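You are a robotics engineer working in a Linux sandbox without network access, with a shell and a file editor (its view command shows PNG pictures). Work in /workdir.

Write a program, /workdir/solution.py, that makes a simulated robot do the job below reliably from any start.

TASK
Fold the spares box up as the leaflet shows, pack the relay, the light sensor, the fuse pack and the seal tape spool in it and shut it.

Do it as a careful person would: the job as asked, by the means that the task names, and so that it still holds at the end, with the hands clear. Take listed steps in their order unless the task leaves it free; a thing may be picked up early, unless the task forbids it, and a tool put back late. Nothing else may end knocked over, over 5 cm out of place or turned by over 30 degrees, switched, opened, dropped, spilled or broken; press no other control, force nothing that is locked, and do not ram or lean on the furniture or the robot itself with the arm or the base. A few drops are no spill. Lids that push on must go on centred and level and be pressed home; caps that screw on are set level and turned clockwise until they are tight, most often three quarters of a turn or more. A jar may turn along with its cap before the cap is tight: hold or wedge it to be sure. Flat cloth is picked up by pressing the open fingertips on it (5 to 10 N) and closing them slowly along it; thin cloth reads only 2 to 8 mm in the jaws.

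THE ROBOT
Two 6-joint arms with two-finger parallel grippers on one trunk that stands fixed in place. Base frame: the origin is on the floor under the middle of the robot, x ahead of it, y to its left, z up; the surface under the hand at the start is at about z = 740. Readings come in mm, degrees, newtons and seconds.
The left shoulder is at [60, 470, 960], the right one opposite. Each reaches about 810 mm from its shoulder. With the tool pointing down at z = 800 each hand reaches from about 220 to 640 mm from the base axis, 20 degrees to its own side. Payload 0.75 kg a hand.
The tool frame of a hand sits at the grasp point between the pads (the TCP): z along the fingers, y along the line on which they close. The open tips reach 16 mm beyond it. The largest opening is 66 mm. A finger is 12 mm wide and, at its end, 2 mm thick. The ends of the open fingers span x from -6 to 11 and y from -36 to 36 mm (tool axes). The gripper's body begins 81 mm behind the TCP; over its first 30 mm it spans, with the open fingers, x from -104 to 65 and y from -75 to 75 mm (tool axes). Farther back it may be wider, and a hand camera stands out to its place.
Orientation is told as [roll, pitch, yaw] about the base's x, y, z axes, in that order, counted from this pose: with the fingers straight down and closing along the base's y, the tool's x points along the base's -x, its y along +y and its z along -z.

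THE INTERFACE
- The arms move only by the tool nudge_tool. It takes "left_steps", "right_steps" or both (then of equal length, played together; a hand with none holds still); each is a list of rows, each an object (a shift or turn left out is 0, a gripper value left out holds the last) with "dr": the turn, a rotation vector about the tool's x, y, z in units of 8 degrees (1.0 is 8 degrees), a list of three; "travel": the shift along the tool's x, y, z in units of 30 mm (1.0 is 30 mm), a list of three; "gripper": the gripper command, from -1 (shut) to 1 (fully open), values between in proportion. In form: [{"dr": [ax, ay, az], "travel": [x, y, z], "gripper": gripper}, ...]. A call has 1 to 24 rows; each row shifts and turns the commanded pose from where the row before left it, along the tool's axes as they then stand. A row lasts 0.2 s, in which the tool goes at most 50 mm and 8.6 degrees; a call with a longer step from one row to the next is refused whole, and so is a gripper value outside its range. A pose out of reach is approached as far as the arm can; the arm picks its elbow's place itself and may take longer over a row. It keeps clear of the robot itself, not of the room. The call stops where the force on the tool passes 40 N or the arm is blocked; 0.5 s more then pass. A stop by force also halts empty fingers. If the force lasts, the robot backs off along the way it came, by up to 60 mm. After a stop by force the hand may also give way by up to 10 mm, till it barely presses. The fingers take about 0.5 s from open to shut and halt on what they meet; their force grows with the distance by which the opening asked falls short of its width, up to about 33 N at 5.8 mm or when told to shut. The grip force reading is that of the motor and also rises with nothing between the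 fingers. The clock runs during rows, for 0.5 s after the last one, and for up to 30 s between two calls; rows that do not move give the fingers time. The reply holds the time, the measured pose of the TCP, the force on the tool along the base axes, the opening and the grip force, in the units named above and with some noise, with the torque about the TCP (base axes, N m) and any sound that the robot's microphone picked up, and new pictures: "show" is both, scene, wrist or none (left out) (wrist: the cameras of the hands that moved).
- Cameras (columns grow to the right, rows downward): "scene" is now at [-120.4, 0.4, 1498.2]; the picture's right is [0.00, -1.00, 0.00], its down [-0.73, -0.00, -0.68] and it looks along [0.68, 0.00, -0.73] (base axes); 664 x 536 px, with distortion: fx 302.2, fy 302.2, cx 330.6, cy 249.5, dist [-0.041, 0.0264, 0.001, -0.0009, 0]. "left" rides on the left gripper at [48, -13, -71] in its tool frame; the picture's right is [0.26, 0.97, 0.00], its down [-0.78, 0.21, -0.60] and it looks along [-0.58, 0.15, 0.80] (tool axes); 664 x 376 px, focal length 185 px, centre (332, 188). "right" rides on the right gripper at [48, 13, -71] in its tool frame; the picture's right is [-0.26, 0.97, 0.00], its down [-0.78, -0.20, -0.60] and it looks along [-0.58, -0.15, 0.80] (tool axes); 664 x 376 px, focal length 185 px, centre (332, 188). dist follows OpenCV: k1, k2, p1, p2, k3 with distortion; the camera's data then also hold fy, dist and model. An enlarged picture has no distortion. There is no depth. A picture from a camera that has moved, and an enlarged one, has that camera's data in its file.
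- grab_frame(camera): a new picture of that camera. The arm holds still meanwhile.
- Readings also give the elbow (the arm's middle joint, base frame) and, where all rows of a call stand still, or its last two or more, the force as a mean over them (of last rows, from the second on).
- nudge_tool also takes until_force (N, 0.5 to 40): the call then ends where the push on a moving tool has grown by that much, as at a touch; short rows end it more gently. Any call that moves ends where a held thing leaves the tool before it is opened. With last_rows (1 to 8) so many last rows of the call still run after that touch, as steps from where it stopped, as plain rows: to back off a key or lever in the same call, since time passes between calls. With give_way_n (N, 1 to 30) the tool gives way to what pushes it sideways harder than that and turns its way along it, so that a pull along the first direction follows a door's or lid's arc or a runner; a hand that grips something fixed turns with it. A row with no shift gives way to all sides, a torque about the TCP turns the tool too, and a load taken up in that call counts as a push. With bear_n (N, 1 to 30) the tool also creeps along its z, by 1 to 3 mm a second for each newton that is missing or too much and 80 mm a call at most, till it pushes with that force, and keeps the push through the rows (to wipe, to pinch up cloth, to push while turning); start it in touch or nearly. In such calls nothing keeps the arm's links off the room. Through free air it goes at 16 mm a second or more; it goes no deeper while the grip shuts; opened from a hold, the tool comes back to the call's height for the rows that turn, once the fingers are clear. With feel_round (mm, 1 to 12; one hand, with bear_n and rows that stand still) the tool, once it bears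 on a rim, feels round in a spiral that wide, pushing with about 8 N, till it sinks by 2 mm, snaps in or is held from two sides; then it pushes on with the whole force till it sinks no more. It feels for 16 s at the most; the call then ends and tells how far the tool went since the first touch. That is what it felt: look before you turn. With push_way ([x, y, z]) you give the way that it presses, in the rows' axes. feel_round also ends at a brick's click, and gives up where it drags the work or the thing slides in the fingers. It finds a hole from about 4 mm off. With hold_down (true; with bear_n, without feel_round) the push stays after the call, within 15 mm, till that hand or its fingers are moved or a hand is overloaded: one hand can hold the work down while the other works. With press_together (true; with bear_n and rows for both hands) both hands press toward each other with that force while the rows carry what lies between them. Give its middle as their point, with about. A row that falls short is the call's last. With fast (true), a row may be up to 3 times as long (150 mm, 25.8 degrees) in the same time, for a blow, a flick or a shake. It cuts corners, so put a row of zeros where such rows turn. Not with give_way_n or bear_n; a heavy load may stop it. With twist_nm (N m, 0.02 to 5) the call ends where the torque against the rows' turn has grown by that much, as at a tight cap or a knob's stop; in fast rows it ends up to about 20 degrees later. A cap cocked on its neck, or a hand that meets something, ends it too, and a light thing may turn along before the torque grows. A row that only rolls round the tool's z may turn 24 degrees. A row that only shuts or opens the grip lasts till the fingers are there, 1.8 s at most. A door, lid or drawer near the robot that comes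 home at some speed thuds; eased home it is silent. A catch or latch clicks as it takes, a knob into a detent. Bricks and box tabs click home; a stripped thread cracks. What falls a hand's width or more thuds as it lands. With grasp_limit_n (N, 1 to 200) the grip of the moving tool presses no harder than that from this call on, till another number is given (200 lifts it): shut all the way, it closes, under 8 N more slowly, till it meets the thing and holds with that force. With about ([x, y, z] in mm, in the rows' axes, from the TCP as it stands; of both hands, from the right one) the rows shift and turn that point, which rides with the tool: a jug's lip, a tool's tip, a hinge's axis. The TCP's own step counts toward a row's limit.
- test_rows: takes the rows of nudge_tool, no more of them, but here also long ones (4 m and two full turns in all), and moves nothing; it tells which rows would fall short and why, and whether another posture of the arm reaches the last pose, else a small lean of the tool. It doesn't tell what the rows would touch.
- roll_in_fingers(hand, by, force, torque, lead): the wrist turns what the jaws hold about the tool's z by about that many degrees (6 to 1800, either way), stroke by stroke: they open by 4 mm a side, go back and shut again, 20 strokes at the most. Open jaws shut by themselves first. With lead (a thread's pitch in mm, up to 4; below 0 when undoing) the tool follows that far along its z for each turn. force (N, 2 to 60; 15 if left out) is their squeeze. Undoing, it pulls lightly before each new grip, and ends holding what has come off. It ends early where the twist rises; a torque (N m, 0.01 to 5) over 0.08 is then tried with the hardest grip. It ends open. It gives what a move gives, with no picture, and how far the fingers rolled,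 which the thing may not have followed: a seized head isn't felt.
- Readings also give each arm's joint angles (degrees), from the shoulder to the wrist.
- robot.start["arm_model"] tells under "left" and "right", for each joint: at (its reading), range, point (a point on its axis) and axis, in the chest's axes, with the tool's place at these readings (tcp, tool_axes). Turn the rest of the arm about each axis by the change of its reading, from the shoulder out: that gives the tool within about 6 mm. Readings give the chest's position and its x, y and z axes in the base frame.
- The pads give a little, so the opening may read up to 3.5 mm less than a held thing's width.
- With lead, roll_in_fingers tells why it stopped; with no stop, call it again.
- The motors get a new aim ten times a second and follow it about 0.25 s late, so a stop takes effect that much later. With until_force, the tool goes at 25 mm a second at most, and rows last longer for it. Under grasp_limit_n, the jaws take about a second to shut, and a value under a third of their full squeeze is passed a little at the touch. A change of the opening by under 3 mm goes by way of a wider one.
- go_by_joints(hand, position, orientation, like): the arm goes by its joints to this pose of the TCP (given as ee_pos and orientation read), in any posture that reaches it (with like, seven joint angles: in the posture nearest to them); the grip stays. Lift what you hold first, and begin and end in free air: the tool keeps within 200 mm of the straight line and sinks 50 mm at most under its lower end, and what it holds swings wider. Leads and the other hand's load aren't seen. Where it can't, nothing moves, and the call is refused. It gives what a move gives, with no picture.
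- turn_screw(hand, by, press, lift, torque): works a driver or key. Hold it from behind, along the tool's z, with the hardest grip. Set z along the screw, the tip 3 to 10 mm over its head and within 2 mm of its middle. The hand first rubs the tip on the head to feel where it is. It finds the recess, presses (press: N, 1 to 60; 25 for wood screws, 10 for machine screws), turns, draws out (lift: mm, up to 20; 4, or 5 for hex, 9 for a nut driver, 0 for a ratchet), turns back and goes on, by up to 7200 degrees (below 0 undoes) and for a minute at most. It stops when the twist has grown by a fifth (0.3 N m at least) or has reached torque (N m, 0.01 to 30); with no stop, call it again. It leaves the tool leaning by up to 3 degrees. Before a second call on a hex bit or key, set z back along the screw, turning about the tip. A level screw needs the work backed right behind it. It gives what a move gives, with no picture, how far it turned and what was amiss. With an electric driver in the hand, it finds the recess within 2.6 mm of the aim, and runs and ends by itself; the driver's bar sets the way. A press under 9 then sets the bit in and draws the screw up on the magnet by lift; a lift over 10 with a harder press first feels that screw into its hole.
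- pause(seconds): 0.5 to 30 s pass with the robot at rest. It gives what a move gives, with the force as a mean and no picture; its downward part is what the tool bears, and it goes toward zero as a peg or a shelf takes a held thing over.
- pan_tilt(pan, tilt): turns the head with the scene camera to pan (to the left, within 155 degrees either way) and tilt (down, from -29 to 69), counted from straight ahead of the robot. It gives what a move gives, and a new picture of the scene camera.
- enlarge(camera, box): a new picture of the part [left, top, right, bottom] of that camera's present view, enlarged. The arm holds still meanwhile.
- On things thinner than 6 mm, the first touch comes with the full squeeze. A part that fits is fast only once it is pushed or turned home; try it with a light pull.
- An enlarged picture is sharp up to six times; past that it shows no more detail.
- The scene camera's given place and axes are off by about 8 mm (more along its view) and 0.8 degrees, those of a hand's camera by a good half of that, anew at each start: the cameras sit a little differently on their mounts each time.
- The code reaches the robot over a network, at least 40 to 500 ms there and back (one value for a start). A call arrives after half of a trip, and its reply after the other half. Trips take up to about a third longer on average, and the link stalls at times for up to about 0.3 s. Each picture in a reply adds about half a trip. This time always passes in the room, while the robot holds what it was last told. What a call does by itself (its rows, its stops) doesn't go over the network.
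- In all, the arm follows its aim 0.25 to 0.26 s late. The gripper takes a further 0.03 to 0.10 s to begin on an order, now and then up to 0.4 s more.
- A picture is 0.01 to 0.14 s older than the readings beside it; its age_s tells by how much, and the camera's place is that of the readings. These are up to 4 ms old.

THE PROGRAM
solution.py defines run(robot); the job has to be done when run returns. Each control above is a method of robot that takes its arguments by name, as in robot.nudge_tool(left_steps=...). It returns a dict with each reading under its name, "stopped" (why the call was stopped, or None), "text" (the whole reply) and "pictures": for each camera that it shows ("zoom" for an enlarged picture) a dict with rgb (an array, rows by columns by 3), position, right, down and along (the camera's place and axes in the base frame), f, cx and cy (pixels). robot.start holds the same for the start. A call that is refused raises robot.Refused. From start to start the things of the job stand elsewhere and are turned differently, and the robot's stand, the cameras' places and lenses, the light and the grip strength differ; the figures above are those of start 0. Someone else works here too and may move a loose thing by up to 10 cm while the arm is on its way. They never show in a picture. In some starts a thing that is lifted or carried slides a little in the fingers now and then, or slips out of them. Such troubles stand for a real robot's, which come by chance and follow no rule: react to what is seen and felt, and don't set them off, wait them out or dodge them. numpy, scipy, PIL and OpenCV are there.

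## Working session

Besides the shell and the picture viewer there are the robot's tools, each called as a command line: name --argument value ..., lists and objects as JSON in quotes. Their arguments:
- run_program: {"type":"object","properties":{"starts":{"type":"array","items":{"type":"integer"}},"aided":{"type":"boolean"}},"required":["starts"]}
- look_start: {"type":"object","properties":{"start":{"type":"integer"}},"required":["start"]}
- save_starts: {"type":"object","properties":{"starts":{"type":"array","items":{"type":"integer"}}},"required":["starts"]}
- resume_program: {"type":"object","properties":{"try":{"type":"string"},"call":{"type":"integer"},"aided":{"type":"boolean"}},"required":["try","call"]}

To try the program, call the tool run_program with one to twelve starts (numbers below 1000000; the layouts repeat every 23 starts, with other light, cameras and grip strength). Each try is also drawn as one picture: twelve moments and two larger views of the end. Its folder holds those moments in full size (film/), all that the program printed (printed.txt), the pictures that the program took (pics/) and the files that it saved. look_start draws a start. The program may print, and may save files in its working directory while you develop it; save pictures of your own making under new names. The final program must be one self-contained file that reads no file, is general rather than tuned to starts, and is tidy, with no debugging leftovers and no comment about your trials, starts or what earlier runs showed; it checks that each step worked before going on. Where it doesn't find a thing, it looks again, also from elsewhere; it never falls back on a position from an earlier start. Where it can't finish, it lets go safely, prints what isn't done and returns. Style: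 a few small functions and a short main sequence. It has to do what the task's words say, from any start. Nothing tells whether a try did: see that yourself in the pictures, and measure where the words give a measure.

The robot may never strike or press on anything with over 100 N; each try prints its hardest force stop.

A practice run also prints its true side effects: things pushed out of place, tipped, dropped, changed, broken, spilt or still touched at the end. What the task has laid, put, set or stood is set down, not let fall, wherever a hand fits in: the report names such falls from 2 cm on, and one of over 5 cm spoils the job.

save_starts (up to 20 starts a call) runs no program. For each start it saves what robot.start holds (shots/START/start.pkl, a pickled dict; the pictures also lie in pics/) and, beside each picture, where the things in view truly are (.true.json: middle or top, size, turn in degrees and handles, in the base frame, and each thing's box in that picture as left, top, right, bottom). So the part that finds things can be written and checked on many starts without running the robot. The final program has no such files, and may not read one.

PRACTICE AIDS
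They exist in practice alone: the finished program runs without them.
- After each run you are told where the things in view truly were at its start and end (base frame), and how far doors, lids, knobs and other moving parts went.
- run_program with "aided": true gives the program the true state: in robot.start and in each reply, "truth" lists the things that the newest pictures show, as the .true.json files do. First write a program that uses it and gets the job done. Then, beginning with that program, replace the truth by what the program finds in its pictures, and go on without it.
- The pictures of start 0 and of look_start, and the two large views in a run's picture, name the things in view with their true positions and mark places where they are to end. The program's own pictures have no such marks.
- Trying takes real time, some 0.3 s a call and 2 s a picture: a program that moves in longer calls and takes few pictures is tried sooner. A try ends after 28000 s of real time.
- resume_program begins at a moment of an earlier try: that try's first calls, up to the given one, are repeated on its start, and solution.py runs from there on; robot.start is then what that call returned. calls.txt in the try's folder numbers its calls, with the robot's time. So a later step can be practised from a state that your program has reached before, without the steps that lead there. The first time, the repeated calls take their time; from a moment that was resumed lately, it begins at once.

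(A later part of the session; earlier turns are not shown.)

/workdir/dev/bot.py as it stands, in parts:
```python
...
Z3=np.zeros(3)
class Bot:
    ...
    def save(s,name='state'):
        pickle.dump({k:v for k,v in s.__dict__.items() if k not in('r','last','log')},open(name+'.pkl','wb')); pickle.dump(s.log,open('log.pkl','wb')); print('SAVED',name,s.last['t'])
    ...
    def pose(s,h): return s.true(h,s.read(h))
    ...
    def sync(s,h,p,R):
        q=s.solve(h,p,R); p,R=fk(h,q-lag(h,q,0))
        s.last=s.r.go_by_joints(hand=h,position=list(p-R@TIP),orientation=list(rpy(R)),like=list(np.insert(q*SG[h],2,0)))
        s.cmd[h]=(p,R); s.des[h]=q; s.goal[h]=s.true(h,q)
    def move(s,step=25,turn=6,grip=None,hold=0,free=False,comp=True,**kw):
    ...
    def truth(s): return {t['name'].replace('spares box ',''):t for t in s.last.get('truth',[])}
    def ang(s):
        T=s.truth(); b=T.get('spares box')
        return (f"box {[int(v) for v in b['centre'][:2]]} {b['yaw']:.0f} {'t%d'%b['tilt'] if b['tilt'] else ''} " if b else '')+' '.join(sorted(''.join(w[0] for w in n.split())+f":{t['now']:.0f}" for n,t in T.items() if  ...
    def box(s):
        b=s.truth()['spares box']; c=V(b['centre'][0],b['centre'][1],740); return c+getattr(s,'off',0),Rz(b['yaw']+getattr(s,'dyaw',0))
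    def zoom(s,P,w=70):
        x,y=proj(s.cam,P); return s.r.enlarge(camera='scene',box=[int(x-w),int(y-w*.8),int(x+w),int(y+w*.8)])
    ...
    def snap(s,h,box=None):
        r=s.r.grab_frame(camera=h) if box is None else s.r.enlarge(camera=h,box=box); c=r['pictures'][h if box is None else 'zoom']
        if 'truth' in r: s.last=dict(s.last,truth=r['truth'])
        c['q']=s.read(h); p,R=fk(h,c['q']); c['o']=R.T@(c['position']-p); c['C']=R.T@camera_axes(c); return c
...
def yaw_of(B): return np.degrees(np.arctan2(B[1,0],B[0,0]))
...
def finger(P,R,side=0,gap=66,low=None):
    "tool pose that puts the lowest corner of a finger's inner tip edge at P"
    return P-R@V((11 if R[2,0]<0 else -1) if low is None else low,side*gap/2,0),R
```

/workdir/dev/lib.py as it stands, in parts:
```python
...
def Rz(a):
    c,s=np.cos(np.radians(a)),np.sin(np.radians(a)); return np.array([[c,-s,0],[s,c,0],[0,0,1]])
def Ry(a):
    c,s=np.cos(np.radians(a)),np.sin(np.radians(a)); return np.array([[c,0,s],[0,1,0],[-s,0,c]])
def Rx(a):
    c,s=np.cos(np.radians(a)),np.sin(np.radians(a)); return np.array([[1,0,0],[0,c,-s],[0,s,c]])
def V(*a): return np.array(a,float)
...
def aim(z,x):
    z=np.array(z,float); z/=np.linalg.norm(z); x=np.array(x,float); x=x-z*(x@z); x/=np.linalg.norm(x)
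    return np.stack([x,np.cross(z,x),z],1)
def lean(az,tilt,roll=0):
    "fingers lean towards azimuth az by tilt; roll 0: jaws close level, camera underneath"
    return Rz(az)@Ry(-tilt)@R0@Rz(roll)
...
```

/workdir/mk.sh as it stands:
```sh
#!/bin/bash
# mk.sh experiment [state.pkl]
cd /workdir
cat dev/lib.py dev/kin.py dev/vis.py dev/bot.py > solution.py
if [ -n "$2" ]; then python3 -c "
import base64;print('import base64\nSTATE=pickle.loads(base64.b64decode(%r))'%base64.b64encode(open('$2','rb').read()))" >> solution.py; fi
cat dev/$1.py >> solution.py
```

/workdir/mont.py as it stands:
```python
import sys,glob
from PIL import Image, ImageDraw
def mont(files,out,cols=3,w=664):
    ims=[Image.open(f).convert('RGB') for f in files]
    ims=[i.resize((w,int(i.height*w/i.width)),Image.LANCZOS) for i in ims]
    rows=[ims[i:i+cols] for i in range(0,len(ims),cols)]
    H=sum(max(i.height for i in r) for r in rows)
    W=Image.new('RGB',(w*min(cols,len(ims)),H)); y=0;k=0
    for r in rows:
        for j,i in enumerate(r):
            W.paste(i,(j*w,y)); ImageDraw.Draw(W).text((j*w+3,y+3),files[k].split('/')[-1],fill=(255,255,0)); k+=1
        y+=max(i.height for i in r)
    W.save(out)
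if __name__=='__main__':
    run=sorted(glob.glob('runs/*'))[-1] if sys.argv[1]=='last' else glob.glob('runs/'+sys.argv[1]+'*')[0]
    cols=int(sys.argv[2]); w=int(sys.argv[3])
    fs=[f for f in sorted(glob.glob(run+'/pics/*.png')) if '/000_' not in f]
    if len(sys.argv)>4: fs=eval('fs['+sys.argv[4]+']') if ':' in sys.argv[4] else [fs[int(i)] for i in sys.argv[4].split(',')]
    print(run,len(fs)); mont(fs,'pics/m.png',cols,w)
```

resume_program --try "018_start19" --call 53 --aided true

```text
start 19: the program ran to its end; ended at 107 s after 10 calls; force stops 0; side effects: kit box is still touched; picture: runs/019_start19/film.png
truly, at the start (base frame, mm): spares box middle [421.0, 35.0, 741.0], turned 173.0 degrees; relay middle [395.0, 363.0, 750.0], turned -28.0 degrees; spares box inside top [421.0, 33.0, 743.0], turned 173.0 degrees; light sensor middle [548.0, 375.0, 749.0], turned -155.0 degrees; fuse pack middle [286.0, -350.0, 749.0], turned 38.0 degrees; seal tape spool middle [447.0, -420.0, 748.0], turned -107.0 degrees; spares box right front ear middle [323.0, 144.0, 741.0], turned to -0.0 degrees (shut 90.0, open 0.0); spares box wall top middle [436.0, 157.0, 741.0], turned to -0.0 degrees (shut 90.0, open 0.0); spares box inner wall middle [439.0, 184.0, 741.0], turned to 0.0 degrees (shut 90.0, open 0.0); spares box front wall middle [433.0, 130.0, 741.0], turned to -0.0 degrees (shut 90.0, open 0.0); spares box right side middle [311.0, 48.0, 741.0], turned to 0.0 degrees (shut 90.0, open 0.0); spares box left front ear middle [543.0, 118.0, 741.0], turned to -0.0 degrees (shut 90.0, open 0.0); spares box left side middle [531.0, 22.0, 741.0], turned to 0.0 degrees (shut 90.0, open 0.0); spares box right back ear middle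 [300.0, -47.0, 741.0], turned to 0.0 degrees (shut 90.0, open 0.0); spares box back wall middle [410.0, -60.0, 741.0], turned to -0.0 degrees (shut 90.0, open 0.0); spares box right lid wing middle [299.0, -141.0, 741.0], turned to 0.0 degrees (shut 90.0, open 0.0)
truly, at the end (base frame, mm): spares box middle [424.0, 37.0, 741.0], turned 173.0 degrees; relay middle [395.0, 363.0, 750.0], turned -28.0 degrees; spares box inside top [424.0, 36.0, 743.0], turned 173.0 degrees; light sensor middle [548.0, 375.0, 749.0], turned -155.0 degrees; fuse pack middle [286.0, -350.0, 749.0], turned 38.0 degrees; seal tape spool middle [447.0, -420.0, 748.0], turned -107.0 degrees; spares box right side middle [314.0, 52.0, 742.0], turned to 1.9 degrees (shut 90.0, open 0.0); spares box back wall middle [412.0, -58.0, 741.0], turned to 0.1 degrees (shut 90.0, open 0.0); spares box left side middle [534.0, 23.0, 741.0], turned to 0.1 degrees (shut 90.0, open 0.0); spares box right front ear middle [327.0, 148.0, 742.0], turned to -0.0 degrees (shut 90.0, open 0.0); spares box left back ear middle [521.0, -71.0, 742.0], turned to 0.1 degrees (shut 90.0, open 0.0); spares box front wall middle [437.0, 132.0, 742.0], turned to 0.1 degrees (shut 90.0, open 0.0); spares box right back ear middle [302.0, -43.0, 742.0], turned to 0.1 degrees (shut 90.0, open 0.0); spares box wall top middle [440.0, 160.0, 742.0], turned to -0.0 degrees (shut 90.0, open 0.0); spares box left front ear middle [546.0, 120.0, 742.0], turned to -0.0 degrees (shut 90.0, open 0.0); spares box lid middle [400.0, -147.0, 742.0], turned to -0.1 degrees (shut 90.0, open 0.0)
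truly, parts that move: spares box right front ear turns from 90 (shut) to 0 (open) degrees: -0 at the start, -0 to -0 on the way, -0 at the end; spares box wall top turns from 90 (shut) to 0 (open) degrees: -0 at the start, -0 to -0 on the way, -0 at the end; spares box inner wall turns from 90 (shut) to 0 (open) degrees: 0 at the start, 0 to 0 on the way, -0 at the end; spares box front wall turns from 90 (shut) to 0 (open) degrees: -0 at the start, -0 to 0.1 on the way, 0.1 at the end; spares box right side turns from 90 (shut) to 0 (open) degrees: 0 at the start, 0 to 16.4 on the way, 1.9 at the end; spares box left front ear turns from 90 (shut) to 0 (open) degrees: -0 at the start, -0 to -0 on the way, -0 at the end; spares box left side turns from 90 (shut) to 0 (open) degrees: 0 at the start, 0 to 0.1 on the way, 0.1 at the end; spares box right back ear turns from 90 (shut) to 0 (open) degrees: 0 at the start, 0 to 0.1 on the way, 0.1 at the end
 tip [139.3   3.5   0.8] [ 0.7 -1.2  2. ] box [423, 37] 173  
 tip [132.9   2.3   0.1] [11.1  0.7  3.2] box [423, 37] 173  
8 tip [132.    2.1   5.8] [ 7.3  3.6 -1.5] box [424, 37] 173  rs:8
16 tip [131.2   1.   10. ] [ 9.5  2.  -2. ] box [424, 37] 173  rs:12
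24 tip [106.8 -13.1  19.4] [-0.1  0.4 -1.2] box [424, 37] 173  rs:2
32 tip [107.4 -12.3  23.3] [-0.7  0.8 -1.5] box [424, 37] 173  rs:2
45 tip [107.4 -11.8  27.9] [-0.1  0.5 -1. ] box [424, 37] 173  rs:2
SAVED state 106.5
```

```bash
cd /workdir; cat > dev/e11.py <<'E'
def run(robot):
    b=Bot(robot,STATE); b.quiet=True; b.dyaw=-.4; c,B=b.box(); W=lambda *p: c+B@V(*p); y=yaw_of(B)
    def RR(roll): return B@Ry(roll)@Rx(30)@aim([0,0,-1],[0,-1,0])
    sd=np.sign(RR(0)[:,1]@B[:,0])
    def edge(u,w,fu=0,fw=0,roll=22): return (*finger(W(u,0,w),RR(roll),sd),B@V(-fu,0,-fw))
    def arc(th,r,f=0,roll=22): return (*finger(W(*(V(86.6,0,1.5)+Ry(-th)@V(r,0,-1.5))),RR(roll),sd),B@(Ry(-th)@V(-f,0,0)))
    def tip(s=''):
        k=b.snap('left',[200,80,290,170]); a=b.truth()['right side']['now']
        p,Q=b.pose('left'); t=B.T@(p+Q@V(11,sd*b.last['left_finger_gap']/2,0)-c); F=B.T@b.last.get('left_mean force',b.last['left_contact_force'])
        print(s,a,'tip',Ry(a)@(t-V(86.6,0,1.5)),Ry(a)@F,b.truth()['spares box']['centre'],b.truth()['spares box']['tilt'])
    H=lean(y-90-10,42); hold=lambda w,f=0,fu=0:(*finger(W(-25,15,w),H),B@V(fu,0,-f))
    b.move(left=[edge(142,30),edge(140,8)],right=[hold(3,20)]*2,step=15); b.move(left=[edge(140,0)],step=4,hold=1); tip()
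    b.move(left=[edge(134.6,0,2,1),edge(134.6,0,10,1)],step=4,hold=3); tip(); print(list(b.last))
    for th in (5,10,14,16,18,20,22,24,26,28):
        b.move(left=[arc(th,47,8)],step=4,hold=3); tip(th)
E
./mk.sh e11 s19b.pkl
```

```text
(no output)
```

resume_program --try "018_start19" --call 53 --aided true

```text
start 19: the program ran to its end; ended at 119 s after 25 calls; force stops 0; side effects: kit box is still touched; picture: runs/020_start19/film.png
truly, at the start (base frame, mm): spares box middle [421.0, 35.0, 741.0], turned 173.0 degrees; relay middle [395.0, 363.0, 750.0], turned -28.0 degrees; spares box inside top [421.0, 33.0, 743.0], turned 173.0 degrees; light sensor middle [548.0, 375.0, 749.0], turned -155.0 degrees; fuse pack middle [286.0, -350.0, 749.0], turned 38.0 degrees; seal tape spool middle [447.0, -420.0, 748.0], turned -107.0 degrees; spares box right front ear middle [323.0, 144.0, 741.0], turned to -0.0 degrees (shut 90.0, open 0.0); spares box wall top middle [436.0, 157.0, 741.0], turned to -0.0 degrees (shut 90.0, open 0.0); spares box inner wall middle [439.0, 184.0, 741.0], turned to 0.0 degrees (shut 90.0, open 0.0); spares box front wall middle [433.0, 130.0, 741.0], turned to -0.0 degrees (shut 90.0, open 0.0); spares box right side middle [311.0, 48.0, 741.0], turned to 0.0 degrees (shut 90.0, open 0.0); spares box left front ear middle [543.0, 118.0, 741.0], turned to -0.0 degrees (shut 90.0, open 0.0); spares box left side middle [531.0, 22.0, 741.0], turned to 0.0 degrees (shut 90.0, open 0.0); spares box right back ear middle [300.0, -47.0, 741.0], turned to 0.0 degrees (shut 90.0, open 0.0); spares box back wall middle [410.0, -60.0, 741.0], turned to -0.0 degrees (shut 90.0, open 0.0); spares box right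 lid wing middle [299.0, -141.0, 741.0], turned to 0.0 degrees (shut 90.0, open 0.0)
truly, at the end (base frame, mm): spares box middle [425.0, 37.0, 741.0], turned 172.0 degrees; relay middle [395.0, 363.0, 750.0], turned -28.0 degrees; spares box inside top [425.0, 36.0, 743.0], turned 172.0 degrees; light sensor middle [548.0, 375.0, 749.0], turned -155.0 degrees; fuse pack middle [286.0, -350.0, 749.0], turned 38.0 degrees; seal tape spool middle [447.0, -420.0, 748.0], turned -107.0 degrees; spares box right side middle [315.0, 52.0, 742.0], turned to 1.8 degrees (shut 90.0, open 0.0); spares box back wall middle [412.0, -57.0, 741.0], turned to 0.1 degrees (shut 90.0, open 0.0); spares box left side middle [535.0, 23.0, 741.0], turned to 0.1 degrees (shut 90.0, open 0.0); spares box right front ear middle [328.0, 149.0, 742.0], turned to -0.0 degrees (shut 90.0, open 0.0); spares box left back ear middle [522.0, -71.0, 742.0], turned to 0.1 degrees (shut 90.0, open 0.0); spares box right back ear middle [303.0, -42.0, 742.0], turned to 0.1 degrees (shut 90.0, open 0.0); spares box front wall middle [438.0, 132.0, 742.0], turned to 0.1 degrees (shut 90.0, open 0.0); spares box wall top middle [441.0, 160.0, 742.0], turned to -0.0 degrees (shut 90.0, open 0.0); spares box left front ear middle [547.0, 120.0, 742.0], turned to -0.0 degrees (shut 90.0, open 0.0); spares box lid middle [400.0, -147.0, 742.0], turned to -0.1 degrees (shut 90.0, open 0.0)
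truly, parts that move: spares box right front ear turns from 90 (shut) to 0 (open) degrees: -0 at the start, -0 to -0 on the way, -0 at the end; spares box wall top turns from 90 (shut) to 0 (open) degrees: -0 at the start, -0 to -0 on the way, -0 at the end; spares box inner wall turns from 90 (shut) to 0 (open) degrees: 0 at the start, 0 to 0 on the way, -0 at the end; spares box front wall turns from 90 (shut) to 0 (open) degrees: -0 at the start, -0 to 0.1 on the way, 0.1 at the end; spares box right side turns from 90 (shut) to 0 (open) degrees: 0 at the start, 0 to 12 on the way, 1.8 at the end; spares box left front ear turns from 90 (shut) to 0 (open) degrees: -0 at the start, -0 to -0 on the way, -0 at the end; spares box left side turns from 90 (shut) to 0 (open) degrees: 0 at the start, 0 to 0.1 on the way, 0.1 at the end; spares box right back ear turns from 90 (shut) to 0 (open) degrees: 0 at the start, 0 to 0.1 on the way, 0.1 at the end
 1.0 tip [53.   3.3 -1.9] [ 0.3 -0.6  1.7] [423.0, 37.0, 741.0] 0
 0.9 tip [45.8  2.1 -2. ] [11.9  0.1  1.9] [423.0, 37.0, 741.0] 0
['stopped', 'text', 't', 'left_ee_pos', 'left_orientation', 'left_contact_force', 'left_mean force', 'left_wrist_torque', 'left_finger_gap', 'left_finger_force', 'left_joint angles', 'left_elbow', 'right_ee_pos', 'right_orientation', 'right_contact_force', 'right_mean force', 'right_wrist_torque', 'right_finger_gap', 'right_finger_force', 'right_joint angles', 'right_elbow', "left joints allow a turn about the tool's z of", 'chest position', 'chest axes', 'head pan, tilt', 'truth', 'pictures']
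5 5.0 tip [45.2  1.5 -2.2] [10.1  2.5 -2.2] [424.0, 37.0, 741.0] 0
10 9.5 tip [44.9  1.6 -1.9] [ 7.7  2.6 -3.4] [425.0, 37.0, 741.0] 0
14 11.2 tip [44.7  1.4 -1.2] [ 6.6  2.6 -3.4] [425.0, 37.0, 741.0] 0
16 12.0 tip [44.6  1.  -1.1] [ 7.   2.2 -4.3] [425.0, 37.0, 741.0] 0
18 1.8 tip [ 20.3 -13.7  14. ] [-0.1  0.2 -1.1] [425.0, 37.0, 741.0] 0
20 1.8 tip [ 20.  -13.4  14.5] [-0.2  0.3 -1.2] [425.0, 37.0, 741.0] 0
22 1.8 tip [ 20.5 -13.3  16.7] [-0.6  0.3 -1.3] [425.0, 37.0, 741.0] 0
24 1.8 tip [ 19.9 -13.   17.5] [-0.7  0.3 -1.2] [425.0, 37.0, 741.0] 0
26 1.8 tip [ 20.6 -12.4  18.5] [-0.5  0.5 -1.5] [425.0, 37.0, 741.0] 0
28 1.8 tip [ 21.3 -12.7  19.8] [-0.2  0.3 -0.9] [425.0, 37.0, 741.0] 0
```

```bash
cd /workdir; python3 mont.py last 4 300 -12:
```

```text
runs/020_start19 12
```

View /workdir/pics/m.png

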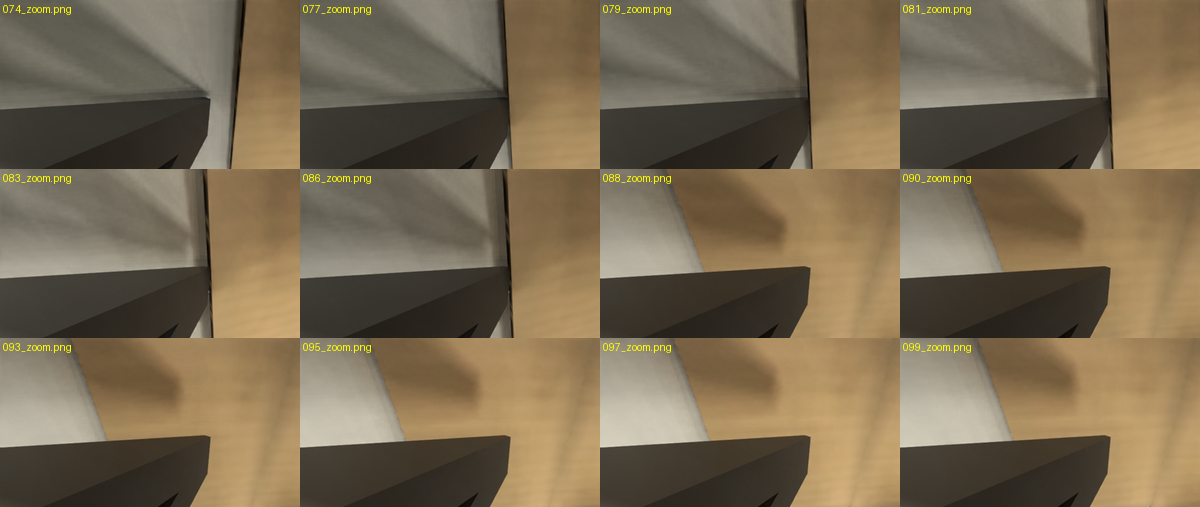

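```bash
cd /workdir; cat > dev/e12.py <<'E'
def run(robot):
    b=Bot(robot,STATE); b.quiet=True; b.dyaw=-.4; c,B=b.box(); W=lambda *p: c+B@V(*p); y=yaw_of(B)
    H=lean(y-90-10,42); hold=lambda w,f=0:(*finger(W(40,30,w),H),B@V(0,0,-f))
    def RR(t): return B@Rx(t)@aim([0,0,-1],[1,0,0])
    sd=-np.sign(RR(0)[:,1]@B[:,1])
    def pt(v,w,F=Z3,t=15): return (*finger(W(106,v,w),RR(t),sd,low=5),B@F)
    def arc(th,r,f=0,n=-1.5,t=15): p=V(0,-68.2,1.5)+Rx(-th)@V(0,-r,n); return pt(p[1],p[2],Rx(-th)@V(0,f,0),t)
    def A(): return b.truth().get('right front ear',{}).get('now')
    def tip(s=''):
        b.zoom(c,20); b.snap('left',[0,0,664,376]) if 0 else 0
        p,Q=b.pose('left'); t=B.T@(p+Q@V(5,sd*b.last['left_finger_gap']/2,0)-c); F=B.T@b.last.get('left_mean force',b.last['left_contact_force'])
        print(s,t,F,b.ang())
    b.zoom=lambda *a:0
    b.move(right=[hold(80)],left=[pt(-136,80)],grip=1,free=True)
    b.move(right=[hold(12)],left=[pt(-134,10)],step=15)
    b.move(right=[hold(3),hold(3,15)],left=[pt(-134,4),pt(-134,0)],step=4,hold=1); tip()
    b.move(left=[pt(-128.5,0,V(0,2,-1)),pt(-128.5,0,V(0,7,-1))],step=4,hold=1); tip()
    def watch(s):
        o=[A()]
        for d in (2,6): b.last=robot.pause(seconds=d); o.append(A())
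        print(s,o); return o[-1]
    b.move(left=[arc(t,60,7) for t in (10,20,30)],step=4); tip(30)
    b.move(left=[arc(30,70),arc(0,72,n=3)],step=15); a=watch(30)
    for top in (45,60,75,90,105,120):
        r=50; a0=max(a-9,0)
        b.move(left=[arc(a0,72,n=-.5,t=40),arc(a0,r,n=-.5,t=40)],step=8)
        b.move(left=[arc(t,r,t=40) for t in np.linspace(a0,top,6)],step=8); tip(top)
        b.move(left=[arc(t,r,t=40) for t in np.linspace(top,top/3,4)]+[arc(top/3,75,t=40)],step=15); a=watch(top)
        b.move(left=[arc(a0,75,n=2,t=40)])
    b.snap('left')
E
./mk.sh e12 s19.pkl
```

```text
(no output)
```

resume_program --try "007_start19" --call 36 --aided true

```text
start 19: the program ran to its end; ended at 198 s after 45 calls; force stops 0; side effects: kit box is still touched; picture: runs/021_start19/film.png
truly, at the start (base frame, mm): spares box middle [421.0, 35.0, 741.0], turned 173.0 degrees; relay middle [395.0, 363.0, 750.0], turned -28.0 degrees; spares box inside top [421.0, 33.0, 743.0], turned 173.0 degrees; light sensor middle [548.0, 375.0, 749.0], turned -155.0 degrees; fuse pack middle [286.0, -350.0, 749.0], turned 38.0 degrees; seal tape spool middle [447.0, -420.0, 748.0], turned -107.0 degrees; spares box right front ear middle [323.0, 144.0, 741.0], turned to -0.0 degrees (shut 90.0, open 0.0); spares box wall top middle [436.0, 157.0, 741.0], turned to -0.0 degrees (shut 90.0, open 0.0); spares box inner wall middle [439.0, 184.0, 741.0], turned to 0.0 degrees (shut 90.0, open 0.0); spares box front wall middle [433.0, 130.0, 741.0], turned to -0.0 degrees (shut 90.0, open 0.0); spares box right side middle [311.0, 48.0, 741.0], turned to 0.0 degrees (shut 90.0, open 0.0); spares box left front ear middle [543.0, 118.0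, 741.0], turned to -0.0 degrees (shut 90.0, open 0.0); spares box left side middle [531.0, 22.0, 741.0], turned to 0.0 degrees (shut 90.0, open 0.0); spares box right back ear middle [300.0, -47.0, 741.0], turned to 0.0 degrees (shut 90.0, open 0.0); spares box back wall middle [410.0, -60.0, 741.0], turned to -0.0 degrees (shut 90.0, open 0.0); spares box right lid wing middle [299.0, -141.0, 741.0], turned to 0.0 degrees (shut 90.0, open 0.0)
truly, at the end (base frame, mm): spares box middle [422.0, 36.0, 741.0], turned 173.0 degrees; relay middle [395.0, 363.0, 750.0], turned -28.0 degrees; spares box inside top [422.0, 35.0, 743.0], turned 173.0 degrees; light sensor middle [548.0, 375.0, 749.0], turned -155.0 degrees; fuse pack middle [286.0, -350.0, 749.0], turned 38.0 degrees; seal tape spool middle [447.0, -420.0, 748.0], turned -107.0 degrees; spares box right front ear middle [323.0, 131.0, 767.0], turned to 62.2 degrees (shut 90.0, open 0.0); spares box back wall middle [410.0, -59.0, 741.0], turned to 0.1 degrees (shut 90.0, open 0.0); spares box right side middle [312.0, 50.0, 742.0], turned to 0.1 degrees (shut 90.0, open 0.0); spares box right back ear middle [301.0, -45.0, 742.0], turned to 0.2 degrees (shut 90.0, open 0.0); spares box front wall middle [434.0, 131.0, 742.0], turned to -0.0 degrees (shut 90.0, open 0.0); spares box wall top middle [437.0, 159.0, 742.0], turned to -0.0 degrees (shut 90.0, open 0.0); spares box inner wall middle [440.0, 185.0, 742.0], turned to -0.0 degrees (shut 90.0, open 0.0); spares box left side middle [532.0, 23.0, 742.0], turned to 0.0 degrees (shut 90.0, open 0.0); spares box lid middle [399.0, -148.0, 742.0], turned to -0.1 degrees (shut 90.0, open 0.0); spares box left back ear middle [520.0, -72.0, 742.0], turned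 to 0.1 degrees (shut 90.0, open 0.0)
truly, parts that move: spares box right front ear turns from 90 (shut) to 0 (open) degrees: -0 at the start, -0 to 123.6 on the way, 62.2 at the end; spares box wall top turns from 90 (shut) to 0 (open) degrees: -0 at the start, -0 to -0 on the way, -0 at the end; spares box inner wall turns from 90 (shut) to 0 (open) degrees: 0 at the start, 0 to 0 on the way, -0 at the end; spares box front wall turns from 90 (shut) to 0 (open) degrees: -0 at the start, -0 to -0 on the way, -0 at the end; spares box right side turns from 90 (shut) to 0 (open) degrees: 0 at the start, 0 to 0.6 on the way, 0.1 at the end; spares box left front ear turns from 90 (shut) to 0 (open) degrees: -0 at the start, -0 to -0 on the way, -0 at the end; spares box left side turns from 90 (shut) to 0 (open) degrees: 0 at the start, 0 to 0 on the way, 0 at the end; spares box right back ear turns from 90 (shut) to 0 (open) degrees: 0 at the start, 0 to 0.2 on the way, 0.2 at the end
 [ 108.5 -134.2    1.3] [ 2.8 -5.6 11.6] box [422, 35] 173  
 [ 106.7 -130.3    1. ] [  4.3 -13.6  10.4] box [422, 36] 173  
30 [ 106.4 -124.8   26.9] [ 0.3 -8.9  1.5] box [422, 36] 173  rfe:25
30 [5.8, 5.8, 5.8]
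45 [ 105.3 -104.8   34.2] [-1.2 -0.6 -1.3] box [422, 36] 173  rfe:46
45 [20.4, 20.4, 20.4]
60 [105.1 -95.2  42.3] [ 1.  -0.9 -2.6] box [422, 36] 173  rfe:61
60 [28.4, 28.4, 28.4]
75 [103.9 -82.9  48.5] [ 0.  -0.2 -1.6] box [422, 36] 173  rfe:78
75 [37.2, 37.2, 37.2]
90 [104.  -69.9  49.7] [ 1.5 -1.1  0. ] box [422, 36] 173  rfe:94
90 [46.0, 46.0, 45.9]
105 [104.7 -57.8  49. ] [ 1.6 -1.9  1.3] box [422, 36] 173  rfe:108
105 [54.0, 54.0, 54.0]
120 [104.3 -44.9  45.3] [ 2.  -2.6  1.2] box [422, 36] 173  rfe:123
120 [62.2, 62.2, 62.2]
```

```bash
cd /workdir; ls -la runs/002_start0/pics runs/003_start0/pics | head -40
```

```text
runs/002_start0/pics:
total 3828
drwxr-xr-x 2 agent agent   4096 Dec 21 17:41 .
drwxr-xr-x 4 agent agent   4096 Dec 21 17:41 ..
-rw-r--r-- 1 agent agent    196 Jan  1  1970 000_left.json
-rw-r--r-- 1 agent agent 289647 Jan  1  1970 000_left.png
-rw-r--r-- 1 agent agent    198 Jan  1  1970 000_right.json
-rw-r--r-- 1 agent agent 296288 Jan  1  1970 000_right.png
-rw-r--r-- 1 agent agent    267 Jan  1  1970 000_scene.json
-rw-r--r-- 1 agent agent 405116 Jan  1  1970 000_scene.png
-rw-r--r-- 1 agent agent    269 Jan  1  1970 001_scene.json
-rw-r--r-- 1 agent agent 402476 Jan  1  1970 001_scene.png
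-rw-r--r-- 1 agent agent    193 Jan  1  1970 002_zoom.json
-rw-r--r-- 1 agent agent 436977 Jan  1  1970 002_zoom.png
-rw-r--r-- 1 agent agent    193 Jan  1  1970 003_zoom.json
-rw-r--r-- 1 agent agent 419689 Jan  1  1970 003_zoom.png
-rw-r--r-- 1 agent agent    194 Jan  1  1970 004_zoom.json
-rw-r--r-- 1 agent agent 400705 Jan  1  1970 004_zoom.png
-rw-r--r-- 1 agent agent    193 Jan  1  1970 005_zoom.json
-rw-r--r-- 1 agent agent 400858 Jan  1  1970 005_zoom.png
-rw-r--r-- 1 agent agent    194 Jan  1  1970 006_zoom.json
-rw-r--r-- 1 agent agent 390085 Jan  1  1970 006_zoom.png
-rw-r--r-- 1 agent agent    192 Jan  1  1970 007_zoom.json
-rw-r--r-- 1 agent agent 410946 Jan  1  1970 007_zoom.png

runs/003_start0/pics:
total 4384
drwxr-xr-x 2 agent agent   4096 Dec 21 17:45 .
drwxr-xr-x 4 agent agent   4096 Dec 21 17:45 ..
-rw-r--r-- 1 agent agent    196 Jan  1  1970 000_left.json
-rw-r--r-- 1 agent agent 289647 Jan  1  1970 000_left.png
-rw-r--r-- 1 agent agent    198 Jan  1  1970 000_right.json
-rw-r--r-- 1 agent agent 296288 Jan  1  1970 000_right.png
-rw-r--r-- 1 agent agent    267 Jan  1  1970 000_scene.json
-rw-r--r-- 1 agent agent 405116 Jan  1  1970 000_scene.png
-rw-r--r-- 1 agent agent    192 Jan  1  1970 007_zoom.json
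-rw-r--r-- 1 agent agent 459876 Jan  1  1970 007_zoom.png
-rw-r--r-- 1 agent agent    192 Jan  1  1970 011_zoom.json
-rw-r--r-- 1 agent agent 459126 Jan  1  1970 011_zoom.png
-rw-r--r-- 1 agent agent    192 Jan  1  1970 014_zoom.json
```

View /workdir/runs/002_start0/pics/002_zoom.png

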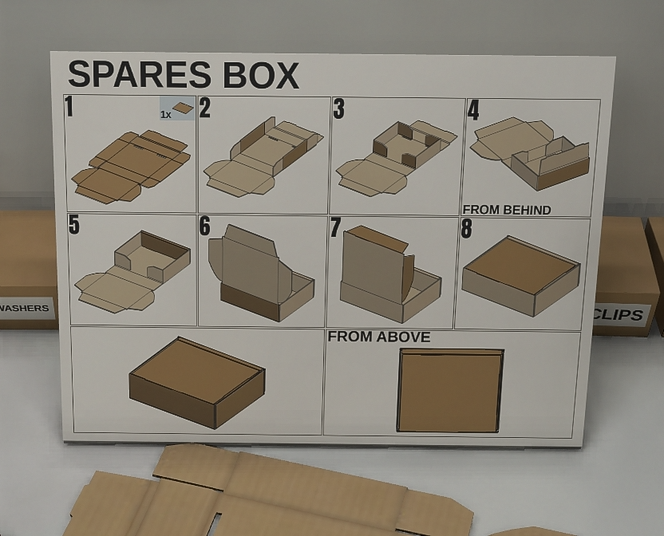

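```bash
cd /workdir; cat > dev/e12.py <<'E'
def run(robot):
    b=Bot(robot,STATE); b.quiet=True; b.dyaw=-.4; c,B=b.box(); W=lambda *p: c+B@V(*p); y=yaw_of(B)
    H=lean(y-90-10,45); hold=lambda w,f=0:(*finger(W(20,50,w),H),B@V(0,0,-f))
    def RR(t): return B@Rx(t)@aim([0,0,-1],[1,0,0])
    sd=-np.sign(RR(0)[:,1]@B[:,1])
    def pt(v,w,F=Z3,t=15,g=66): return (*finger(W(106,v,w),RR(t),sd,gap=g,low=5),B@F)
    def arc(th,r,f=0,n=-1.5,t=15,g=66): p=V(0,-68.2,1.5)+Rx(-th)@V(0,-r,n); return pt(p[1],p[2],Rx(-th)@V(0,f,0),t,g)
    def A(): return b.truth().get('right front ear',{}).get('now')
    def F(): return B.T@b.last.get('left_mean force',b.last['left_contact_force'])
    b.move(right=[hold(80)],left=[pt(-136,80)],grip=1,free=True)
    b.move(right=[hold(12)],left=[pt(-134,10)],step=15)
    b.move(right=[hold(3),hold(3,15)],left=[pt(-134,4),pt(-134,1)],step=4,hold=1)
    b.move(left=[pt(-128.5,1,V(0,1,0)),pt(-128.5,1,V(0,5,0))]+[arc(t,60,5) for t in (10,20,30,45)],step=4); print(A())
    b.move(left=[arc(45,70),arc(0,72,n=3)],step=15); a=A(); print(a)
    b.move(left=[arc(5,72,t=30,g=0),arc(5,45,t=30,g=0)],grip=-1)
    a0=5
    for top,wait in ((90,0),(90,20),(90,0),(90,0),(135,0),(150,0),(165,0),(180,0),(180,10)):
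        b.move(left=[arc(t,45,t=30,g=0) for t in np.linspace(a0,top,7)],step=12,hold=3); m=A(); f=F()
        if wait: b.last=robot.pause(seconds=wait)
        a0=top*.54-20
        b.move(left=[arc(t,45,t=30,g=0) for t in np.linspace(top,a0,5)],step=15,hold=3); print(top,wait,m,f,A(),F())
    b.snap('left')
E
./mk.sh e12 s19.pkl
```

```text
(no output)
```

resume_program --try "007_start19" --call 36 --aided true

```text
start 19: the program ran to its end; ended at 176 s after 27 calls; force stops 0; side effects: kit box is still touched; picture: runs/022_start19/film.png
truly, at the start (base frame, mm): spares box middle [421.0, 35.0, 741.0], turned 173.0 degrees; relay middle [395.0, 363.0, 750.0], turned -28.0 degrees; spares box inside top [421.0, 33.0, 743.0], turned 173.0 degrees; light sensor middle [548.0, 375.0, 749.0], turned -155.0 degrees; fuse pack middle [286.0, -350.0, 749.0], turned 38.0 degrees; seal tape spool middle [447.0, -420.0, 748.0], turned -107.0 degrees; spares box right front ear middle [323.0, 144.0, 741.0], turned to -0.0 degrees (shut 90.0, open 0.0); spares box wall top middle [436.0, 157.0, 741.0], turned to -0.0 degrees (shut 90.0, open 0.0); spares box inner wall middle [439.0, 184.0, 741.0], turned to 0.0 degrees (shut 90.0, open 0.0); spares box front wall middle [433.0, 130.0, 741.0], turned to -0.0 degrees (shut 90.0, open 0.0); spares box right side middle [311.0, 48.0, 741.0], turned to 0.0 degrees (shut 90.0, open 0.0); spares box left front ear middle [543.0, 118.0, 741.0], turned to -0.0 degrees (shut 90.0, open 0.0); spares box left side middle [531.0, 22.0, 741.0], turned to 0.0 degrees (shut 90.0, open 0.0); spares box right back ear middle [300.0, -47.0, 741.0], turned to 0.0 degrees (shut 90.0, open 0.0); spares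 box back wall middle [410.0, -60.0, 741.0], turned to -0.0 degrees (shut 90.0, open 0.0); spares box right lid wing middle [299.0, -141.0, 741.0], turned to 0.0 degrees (shut 90.0, open 0.0)
truly, at the end (base frame, mm): spares box middle [424.0, 33.0, 741.0], turned 174.0 degrees; relay middle [395.0, 363.0, 750.0], turned -28.0 degrees; spares box inside top [424.0, 31.0, 743.0], turned 174.0 degrees; light sensor middle [548.0, 375.0, 749.0], turned -155.0 degrees; fuse pack middle [286.0, -350.0, 749.0], turned 38.0 degrees; seal tape spool middle [447.0, -420.0, 748.0], turned -107.0 degrees; spares box right front ear middle [320.0, 105.0, 770.0], turned to 103.8 degrees (shut 90.0, open 0.0); spares box back wall middle [414.0, -62.0, 742.0], turned to 0.2 degrees (shut 90.0, open 0.0); spares box right back ear middle [304.0, -50.0, 742.0], turned to 0.4 degrees (shut 90.0, open 0.0); spares box right side middle [314.0, 44.0, 741.0], turned to 0.1 degrees (shut 90.0, open 0.0); spares box front wall middle [434.0, 128.0, 742.0], turned to 0.4 degrees (shut 90.0, open 0.0); spares box wall top middle [437.0, 156.0, 742.0], turned to -0.0 degrees (shut 90.0, open 0.0); spares box inner wall middle [439.0, 182.0, 742.0], turned to -0.0 degrees (shut 90.0, open 0.0); spares box lid middle [405.0, -152.0, 742.0], turned to -0.2 degrees (shut 90.0, open 0.0); spares box left back ear middle [524.0, -73.0, 742.0], turned to 0.1 degrees (shut 90.0, open 0.0); spares box left side middle [534.0, 22.0, 742.0], turned to 0.1 degrees (shut 90.0, open 0.0)
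truly, parts that move: spares box right front ear turns from 90 (shut) to 0 (open) degrees: -0 at the start, -0 to 172 on the way, 103.8 at the end; spares box wall top turns from 90 (shut) to 0 (open) degrees: -0 at the start, -0 to -0 on the way, -0 at the end; spares box inner wall turns from 90 (shut) to 0 (open) degrees: 0 at the start, 0 to 0 on the way, -0 at the end; spares box front wall turns from 90 (shut) to 0 (open) degrees: -0 at the start, -0 to 0.5 on the way, 0.4 at the end; spares box right side turns from 90 (shut) to 0 (open) degrees: 0 at the start, 0 to 0.6 on the way, 0.1 at the end; spares box left front ear turns from 90 (shut) to 0 (open) degrees: -0 at the start, -0 to -0 on the way, -0 at the end; spares box left side turns from 90 (shut) to 0 (open) degrees: 0 at the start, 0 to 0.1 on the way, 0.1 at the end; spares box right back ear turns from 90 (shut) to 0 (open) degrees: 0 at the start, 0 to 0.4 on the way, 0.4 at the end
5.7
5.7
90 0 87.7 [ 1.6 -1.8  1. ] 44.1 [-0.2 -0.1  1.1]
90 20 87.7 [ 1.6 -2.   0.9] 52.3 [-0.5  0.2  0.6]
90 0 89.9 [ 1.7 -1.7  0.8] 52.3 [0.  0.1 0.9]
90 0 88.8 [ 1.2 -1.5  0.9] 52.3 [-0.1  0.1  1.1]
135 0 135.5 [ 1.5 -1.8  1. ] 71.1 [0.1 0.2 1. ]
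150 0 151.4 [ 1.1 -1.9  1.3] 80.8 [-1.6  0.9 -1.4]
165 0 166.4 [ 1.5 -1.2  1.3] 90.4 [-1.5  1.2 -1.2]
180 0 172.0 [  6.9 -10.2  16.2] 97.2 [-1.8  1.1 -1.4]
180 10 172.0 [  6.2 -10.1  15.3] 103.8 [-1.7  1.2 -1.3]
```

```bash
cd /workdir; tail -1 runs/022_start19/calls.txt; cat > dev/e13.py <<'E'
def run(robot):
    b=Bot(robot,STATE); b.quiet=True; b.dyaw=-.4; c,B=b.box(); W=lambda *p: c+B@V(*p); y=yaw_of(B)
    def RR(t): return B@Rx(t)@aim([0,0,-1],[1,0,0])
    def pt(v,w,F=Z3,t=15): return (*finger(W(106,v,w),RR(t),low=5),B@F)
    def arc(th,r,f=0,n=3.5,t=15): p=V(0,-68.2,1.5)+Rx(-th)@V(0,-r,n); return pt(p[1],p[2],Rx(-th)@V(0,f,0),t)
    def A(): return b.truth().get('right front ear',{}).get('now')
    def F(): return B.T@b.last.get('left_mean force',b.last['left_contact_force'])
    b.sync('left',*pt(-85,90)[:2]); b.move(left=[pt(-40,80),arc(120,48,t=5)]); print(A())
    a0=120
    for top in (90,70,50,30,10,3):
        b.move(left=[arc(t,48,t=5) for t in np.linspace(a0,top,7)],step=12,hold=3); m=A(); f=F()
        b.move(left=[arc(t,48,t=5) for t in np.linspace(top,a0,5)],step=15,hold=3); print(top,m,f,A(),F())
E
./mk.sh e13 s19.pkl
```

```text
63 176.0 s grab_frame
```

resume_program --try "022_start19" --call 63 --aided true

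```text
start 19: the program ran to its end; ended at 214 s after 14 calls; force stops 0; side effects: kit box is still touched; picture: runs/023_start19/film.png
truly, at the start (base frame, mm): spares box middle [421.0, 35.0, 741.0], turned 173.0 degrees; relay middle [395.0, 363.0, 750.0], turned -28.0 degrees; spares box inside top [421.0, 33.0, 743.0], turned 173.0 degrees; light sensor middle [548.0, 375.0, 749.0], turned -155.0 degrees; fuse pack middle [286.0, -350.0, 749.0], turned 38.0 degrees; seal tape spool middle [447.0, -420.0, 748.0], turned -107.0 degrees; spares box right front ear middle [323.0, 144.0, 741.0], turned to -0.0 degrees (shut 90.0, open 0.0); spares box wall top middle [436.0, 157.0, 741.0], turned to -0.0 degrees (shut 90.0, open 0.0); spares box inner wall middle [439.0, 184.0, 741.0], turned to 0.0 degrees (shut 90.0, open 0.0); spares box front wall middle [433.0, 130.0, 741.0], turned to -0.0 degrees (shut 90.0, open 0.0); spares box right side middle [311.0, 48.0, 741.0], turned to 0.0 degrees (shut 90.0, open 0.0); spares box left front ear middle [543.0, 118.0, 741.0], turned to -0.0 degrees (shut 90.0, open 0.0); spares box left side middle [531.0, 22.0, 741.0], turned to 0.0 degrees (shut 90.0, open 0.0); spares box right back ear middle [300.0, -47.0, 741.0], turned to 0.0 degrees (shut 90.0, open 0.0); spares box back wall middle [410.0, -60.0, 741.0], turned to -0.0 degrees (shut 90.0, open 0.0); spares box right lid wing middle [299.0, -141.0, 741.0], turned to 0.0 degrees (shut 90.0, open 0.0)
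truly, at the end (base frame, mm): spares box middle [425.0, 34.0, 741.0], turned 174.0 degrees; relay middle [395.0, 363.0, 750.0], turned -28.0 degrees; spares box inside top [424.0, 32.0, 743.0], turned 174.0 degrees; light sensor middle [548.0, 375.0, 749.0], turned -155.0 degrees; fuse pack middle [286.0, -350.0, 749.0], turned 38.0 degrees; seal tape spool middle [447.0, -420.0, 748.0], turned -107.0 degrees; spares box back wall middle [415.0, -61.0, 742.0], turned to 0.2 degrees (shut 90.0, open 0.0); spares box right front ear middle [324.0, 138.0, 758.0], turned to 33.1 degrees (shut 90.0, open 0.0); spares box right side middle [314.0, 45.0, 742.0], turned to 0.1 degrees (shut 90.0, open 0.0); spares box right back ear middle [305.0, -49.0, 742.0], turned to 0.3 degrees (shut 90.0, open 0.0); spares box front wall middle [435.0, 129.0, 742.0], turned to 0.2 degrees (shut 90.0, open 0.0); spares box lid middle [405.0, -151.0, 742.0], turned to -0.2 degrees (shut 90.0, open 0.0); spares box left back ear middle [524.0, -72.0, 742.0], turned to 0.2 degrees (shut 90.0, open 0.0); spares box wall top middle [437.0, 156.0, 742.0], turned to -0.0 degrees (shut 90.0, open 0.0); spares box left side middle [535.0, 22.0, 742.0], turned to 0.1 degrees (shut 90.0, open 0.0); spares box right lid wing middle [305.0, -144.0, 742.0], turned to 0.0 degrees (shut 90.0, open 0.0)
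truly, parts that move: spares box right front ear turns from 90 (shut) to 0 (open) degrees: -0 at the start, -0 to 172 on the way, 33.1 at the end; spares box wall top turns from 90 (shut) to 0 (open) degrees: -0 at the start, -0 to -0 on the way, -0 at the end; spares box inner wall turns from 90 (shut) to 0 (open) degrees: 0 at the start, 0 to 0 on the way, -0 at the end; spares box front wall turns from 90 (shut) to 0 (open) degrees: -0 at the start, -0 to 0.3 on the way, 0.2 at the end; spares box right side turns from 90 (shut) to 0 (open) degrees: 0 at the start, 0 to 0.4 on the way, 0.1 at the end; spares box left front ear turns from 90 (shut) to 0 (open) degrees: -0 at the start, -0 to -0 on the way, -0 at the end; spares box left side turns from 90 (shut) to 0 (open) degrees: 0 at the start, 0 to 0.1 on the way, 0.1 at the end; spares box right back ear turns from 90 (shut) to 0 (open) degrees: 0 at the start, 0 to 0.3 on the way, 0.3 at the end
103.8
90 88.1 [-1.8  1.9 -1. ] 88.1 [ 1.6 -1.9  0.4]
70 72.0 [-1.8  2.2 -0.9] 83.6 [ 1.6 -1.8  0.4]
50 54.4 [-1.7  1.5 -0.9] 82.1 [ 1.5 -1.6  0.4]
30 31.7 [-0.1  0.6  1.4] 62.0 [ 1.6 -1.9  0.7]
10 11.1 [0.2 0.2 1.2] 41.2 [ 1.2 -1.8  0.3]
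3 3.4 [0.  0.5 1.1] 33.1 [ 1.8 -1.9  0.5]
```

```bash
cd /workdir; cat > dev/fold.py <<'E'
class Job:
    def __init__(s,b):
        s.b=b; s.look()
    def look(s):
        c,B=s.b.box(); s.c=c; s.B=B*[-np.sign(B[0,0]),1,1]
        s.F,s.K=('left','right') if B[1,1]<0 else ('right','left')
    def at(s,p,z,x,side=None,gap=0,low=None,F=Z3):
        R=aim(s.B@z,s.B@x); k=0 if side is None else np.sign(R[:,1]@s.B@side)
        if low is None: low=5 if abs(R[2,0])<.1 else 11 if R[2,0]<0 else -1
        return s.c+s.B@p-R@V(low,k*gap/2,0),R,s.B@F
    def go(s,h,*w,**k): s.b.move(**{h:list(w)},**k)
    def up(s,h,d=70,**k):
        p,R=s.b.goal[h]; s.go(h,(p+V(0,0,d),R),**k)
    def say(s,t,h=None):
        o=t
        if h: p,R=s.b.pose(h); o+=f" e{(s.B.T@(p-s.b.goal[h][0])).round().astype(int)} F{(s.B.T@s.b.last[h+'_contact_force']).round().astype(int)}"
        print(' '.join((o+' '+s.b.ang()).split()))
def G(mm): return mm/33-1
def down(tilt,az):
    "direction tilted from straight down towards azimuth az (0: +u, 90: +v)"
    return Rz(az)@Ry(-tilt)@V(0,0,-1)
DOWN=V(0,0,-1); U=V(1,0,0); VV=V(0,1,0)
def hold(j,h,u,v,tilt,az,gap=40,f=22,top=80):
    z=down(tilt,az); P=lambda w,f=0:j.at(V(u,v,w),z,DOWN,F=V(0,0,-f))
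    j.go(h,P(top),grip=G(gap),free=True,step=35); j.go(h,P(12),step=20); j.go(h,P(4),P(3,f),step=5)
def side(j,s):
    h=j.F; x=U*s
    def ear(th,r,N=0,t=15,dw=0): return j.at(V(s*106,-68.2,1.5+dw)+Rx(-th)@V(0,-r,-1.5),down(t,90),x,-VV,66,F=Rx(-th)@V(0,N,0))
    j.go(h,ear(0,68,dw=70),grip=1,free=True,step=35); j.go(h,ear(0,68,dw=10),step=20); j.go(h,ear(0,68,dw=.5),ear(0,60,2),ear(0,60,8),step=4); j.say('touch',h)
    j.go(h,ear(12,60,8),ear(24,60,8),ear(36,60,6),step=4); j.say('ear',h)
    j.go(h,ear(36,72),ear(10,75,t=58),step=15); j.say('free',h)
    def sp(p): return j.at(p,down(58,90),x,-VV,66)
    j.go(h,sp(V(s*115,-135,2)),sp(V(s*115,-80,2)),sp(V(s*115,-58,1.5)),step=10); j.say('under',h)
    def arc(th): return sp(V(s*86.6,-55,1.5)+V(s,1,1)*(Ry(-th)@V(30,0,-2)+V(6*np.sin(np.radians(th)),0,0)))
    for th in (25,50,75,100): j.go(h,arc(th),step=5); j.say('side',h)
    j.b.snap(h)
    j.go(h,sp(V(s*125,-60,25)),sp(V(s*135,-70,90)),step=15); j.say('free',h)
    def pr(th,f=0,r=38): return j.at(V(s*86.6,-38,1.5)+V(s,1,1)*(Ry(-th)@V(r,0,-5)),down(45,90),DOWN,F=V(0,0,-f))
    P=pr(25); j.go(h,(P[0]+V(0,0,60)+j.B@x*15,P[1]),grip=-1,free=True,step=35); j.go(h,(P[0]+j.B@x*15,P[1]),P,step=15)
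    for th in (60,100,135): j.go(h,pr(th-20),pr(th),step=10); j.say('over',h)
    j.go(h,pr(155),pr(172,4),step=10,hold=3); j.say('flat',h); j.b.snap(h)
    j.go(h,pr(140),pr(110),pr(70),step=12); j.up(h,60); j.say('done',h)
E
sed -i 's#dev/bot.py >#dev/bot.py dev/fold.py >#' mk.sh
cat > dev/e14.py <<'E'
def run(robot):
    b=Bot(robot,STATE); b.quiet=True; b.dyaw=-.4; j=Job(b)
    hold(j,j.K,0,5,42,-80); j.look()
    side(j,1); j.look(); side(j,-1); b.zoom(j.c,90); b.save()
E
./mk.sh e14 s19.pkl
```

```text
(no output)
```

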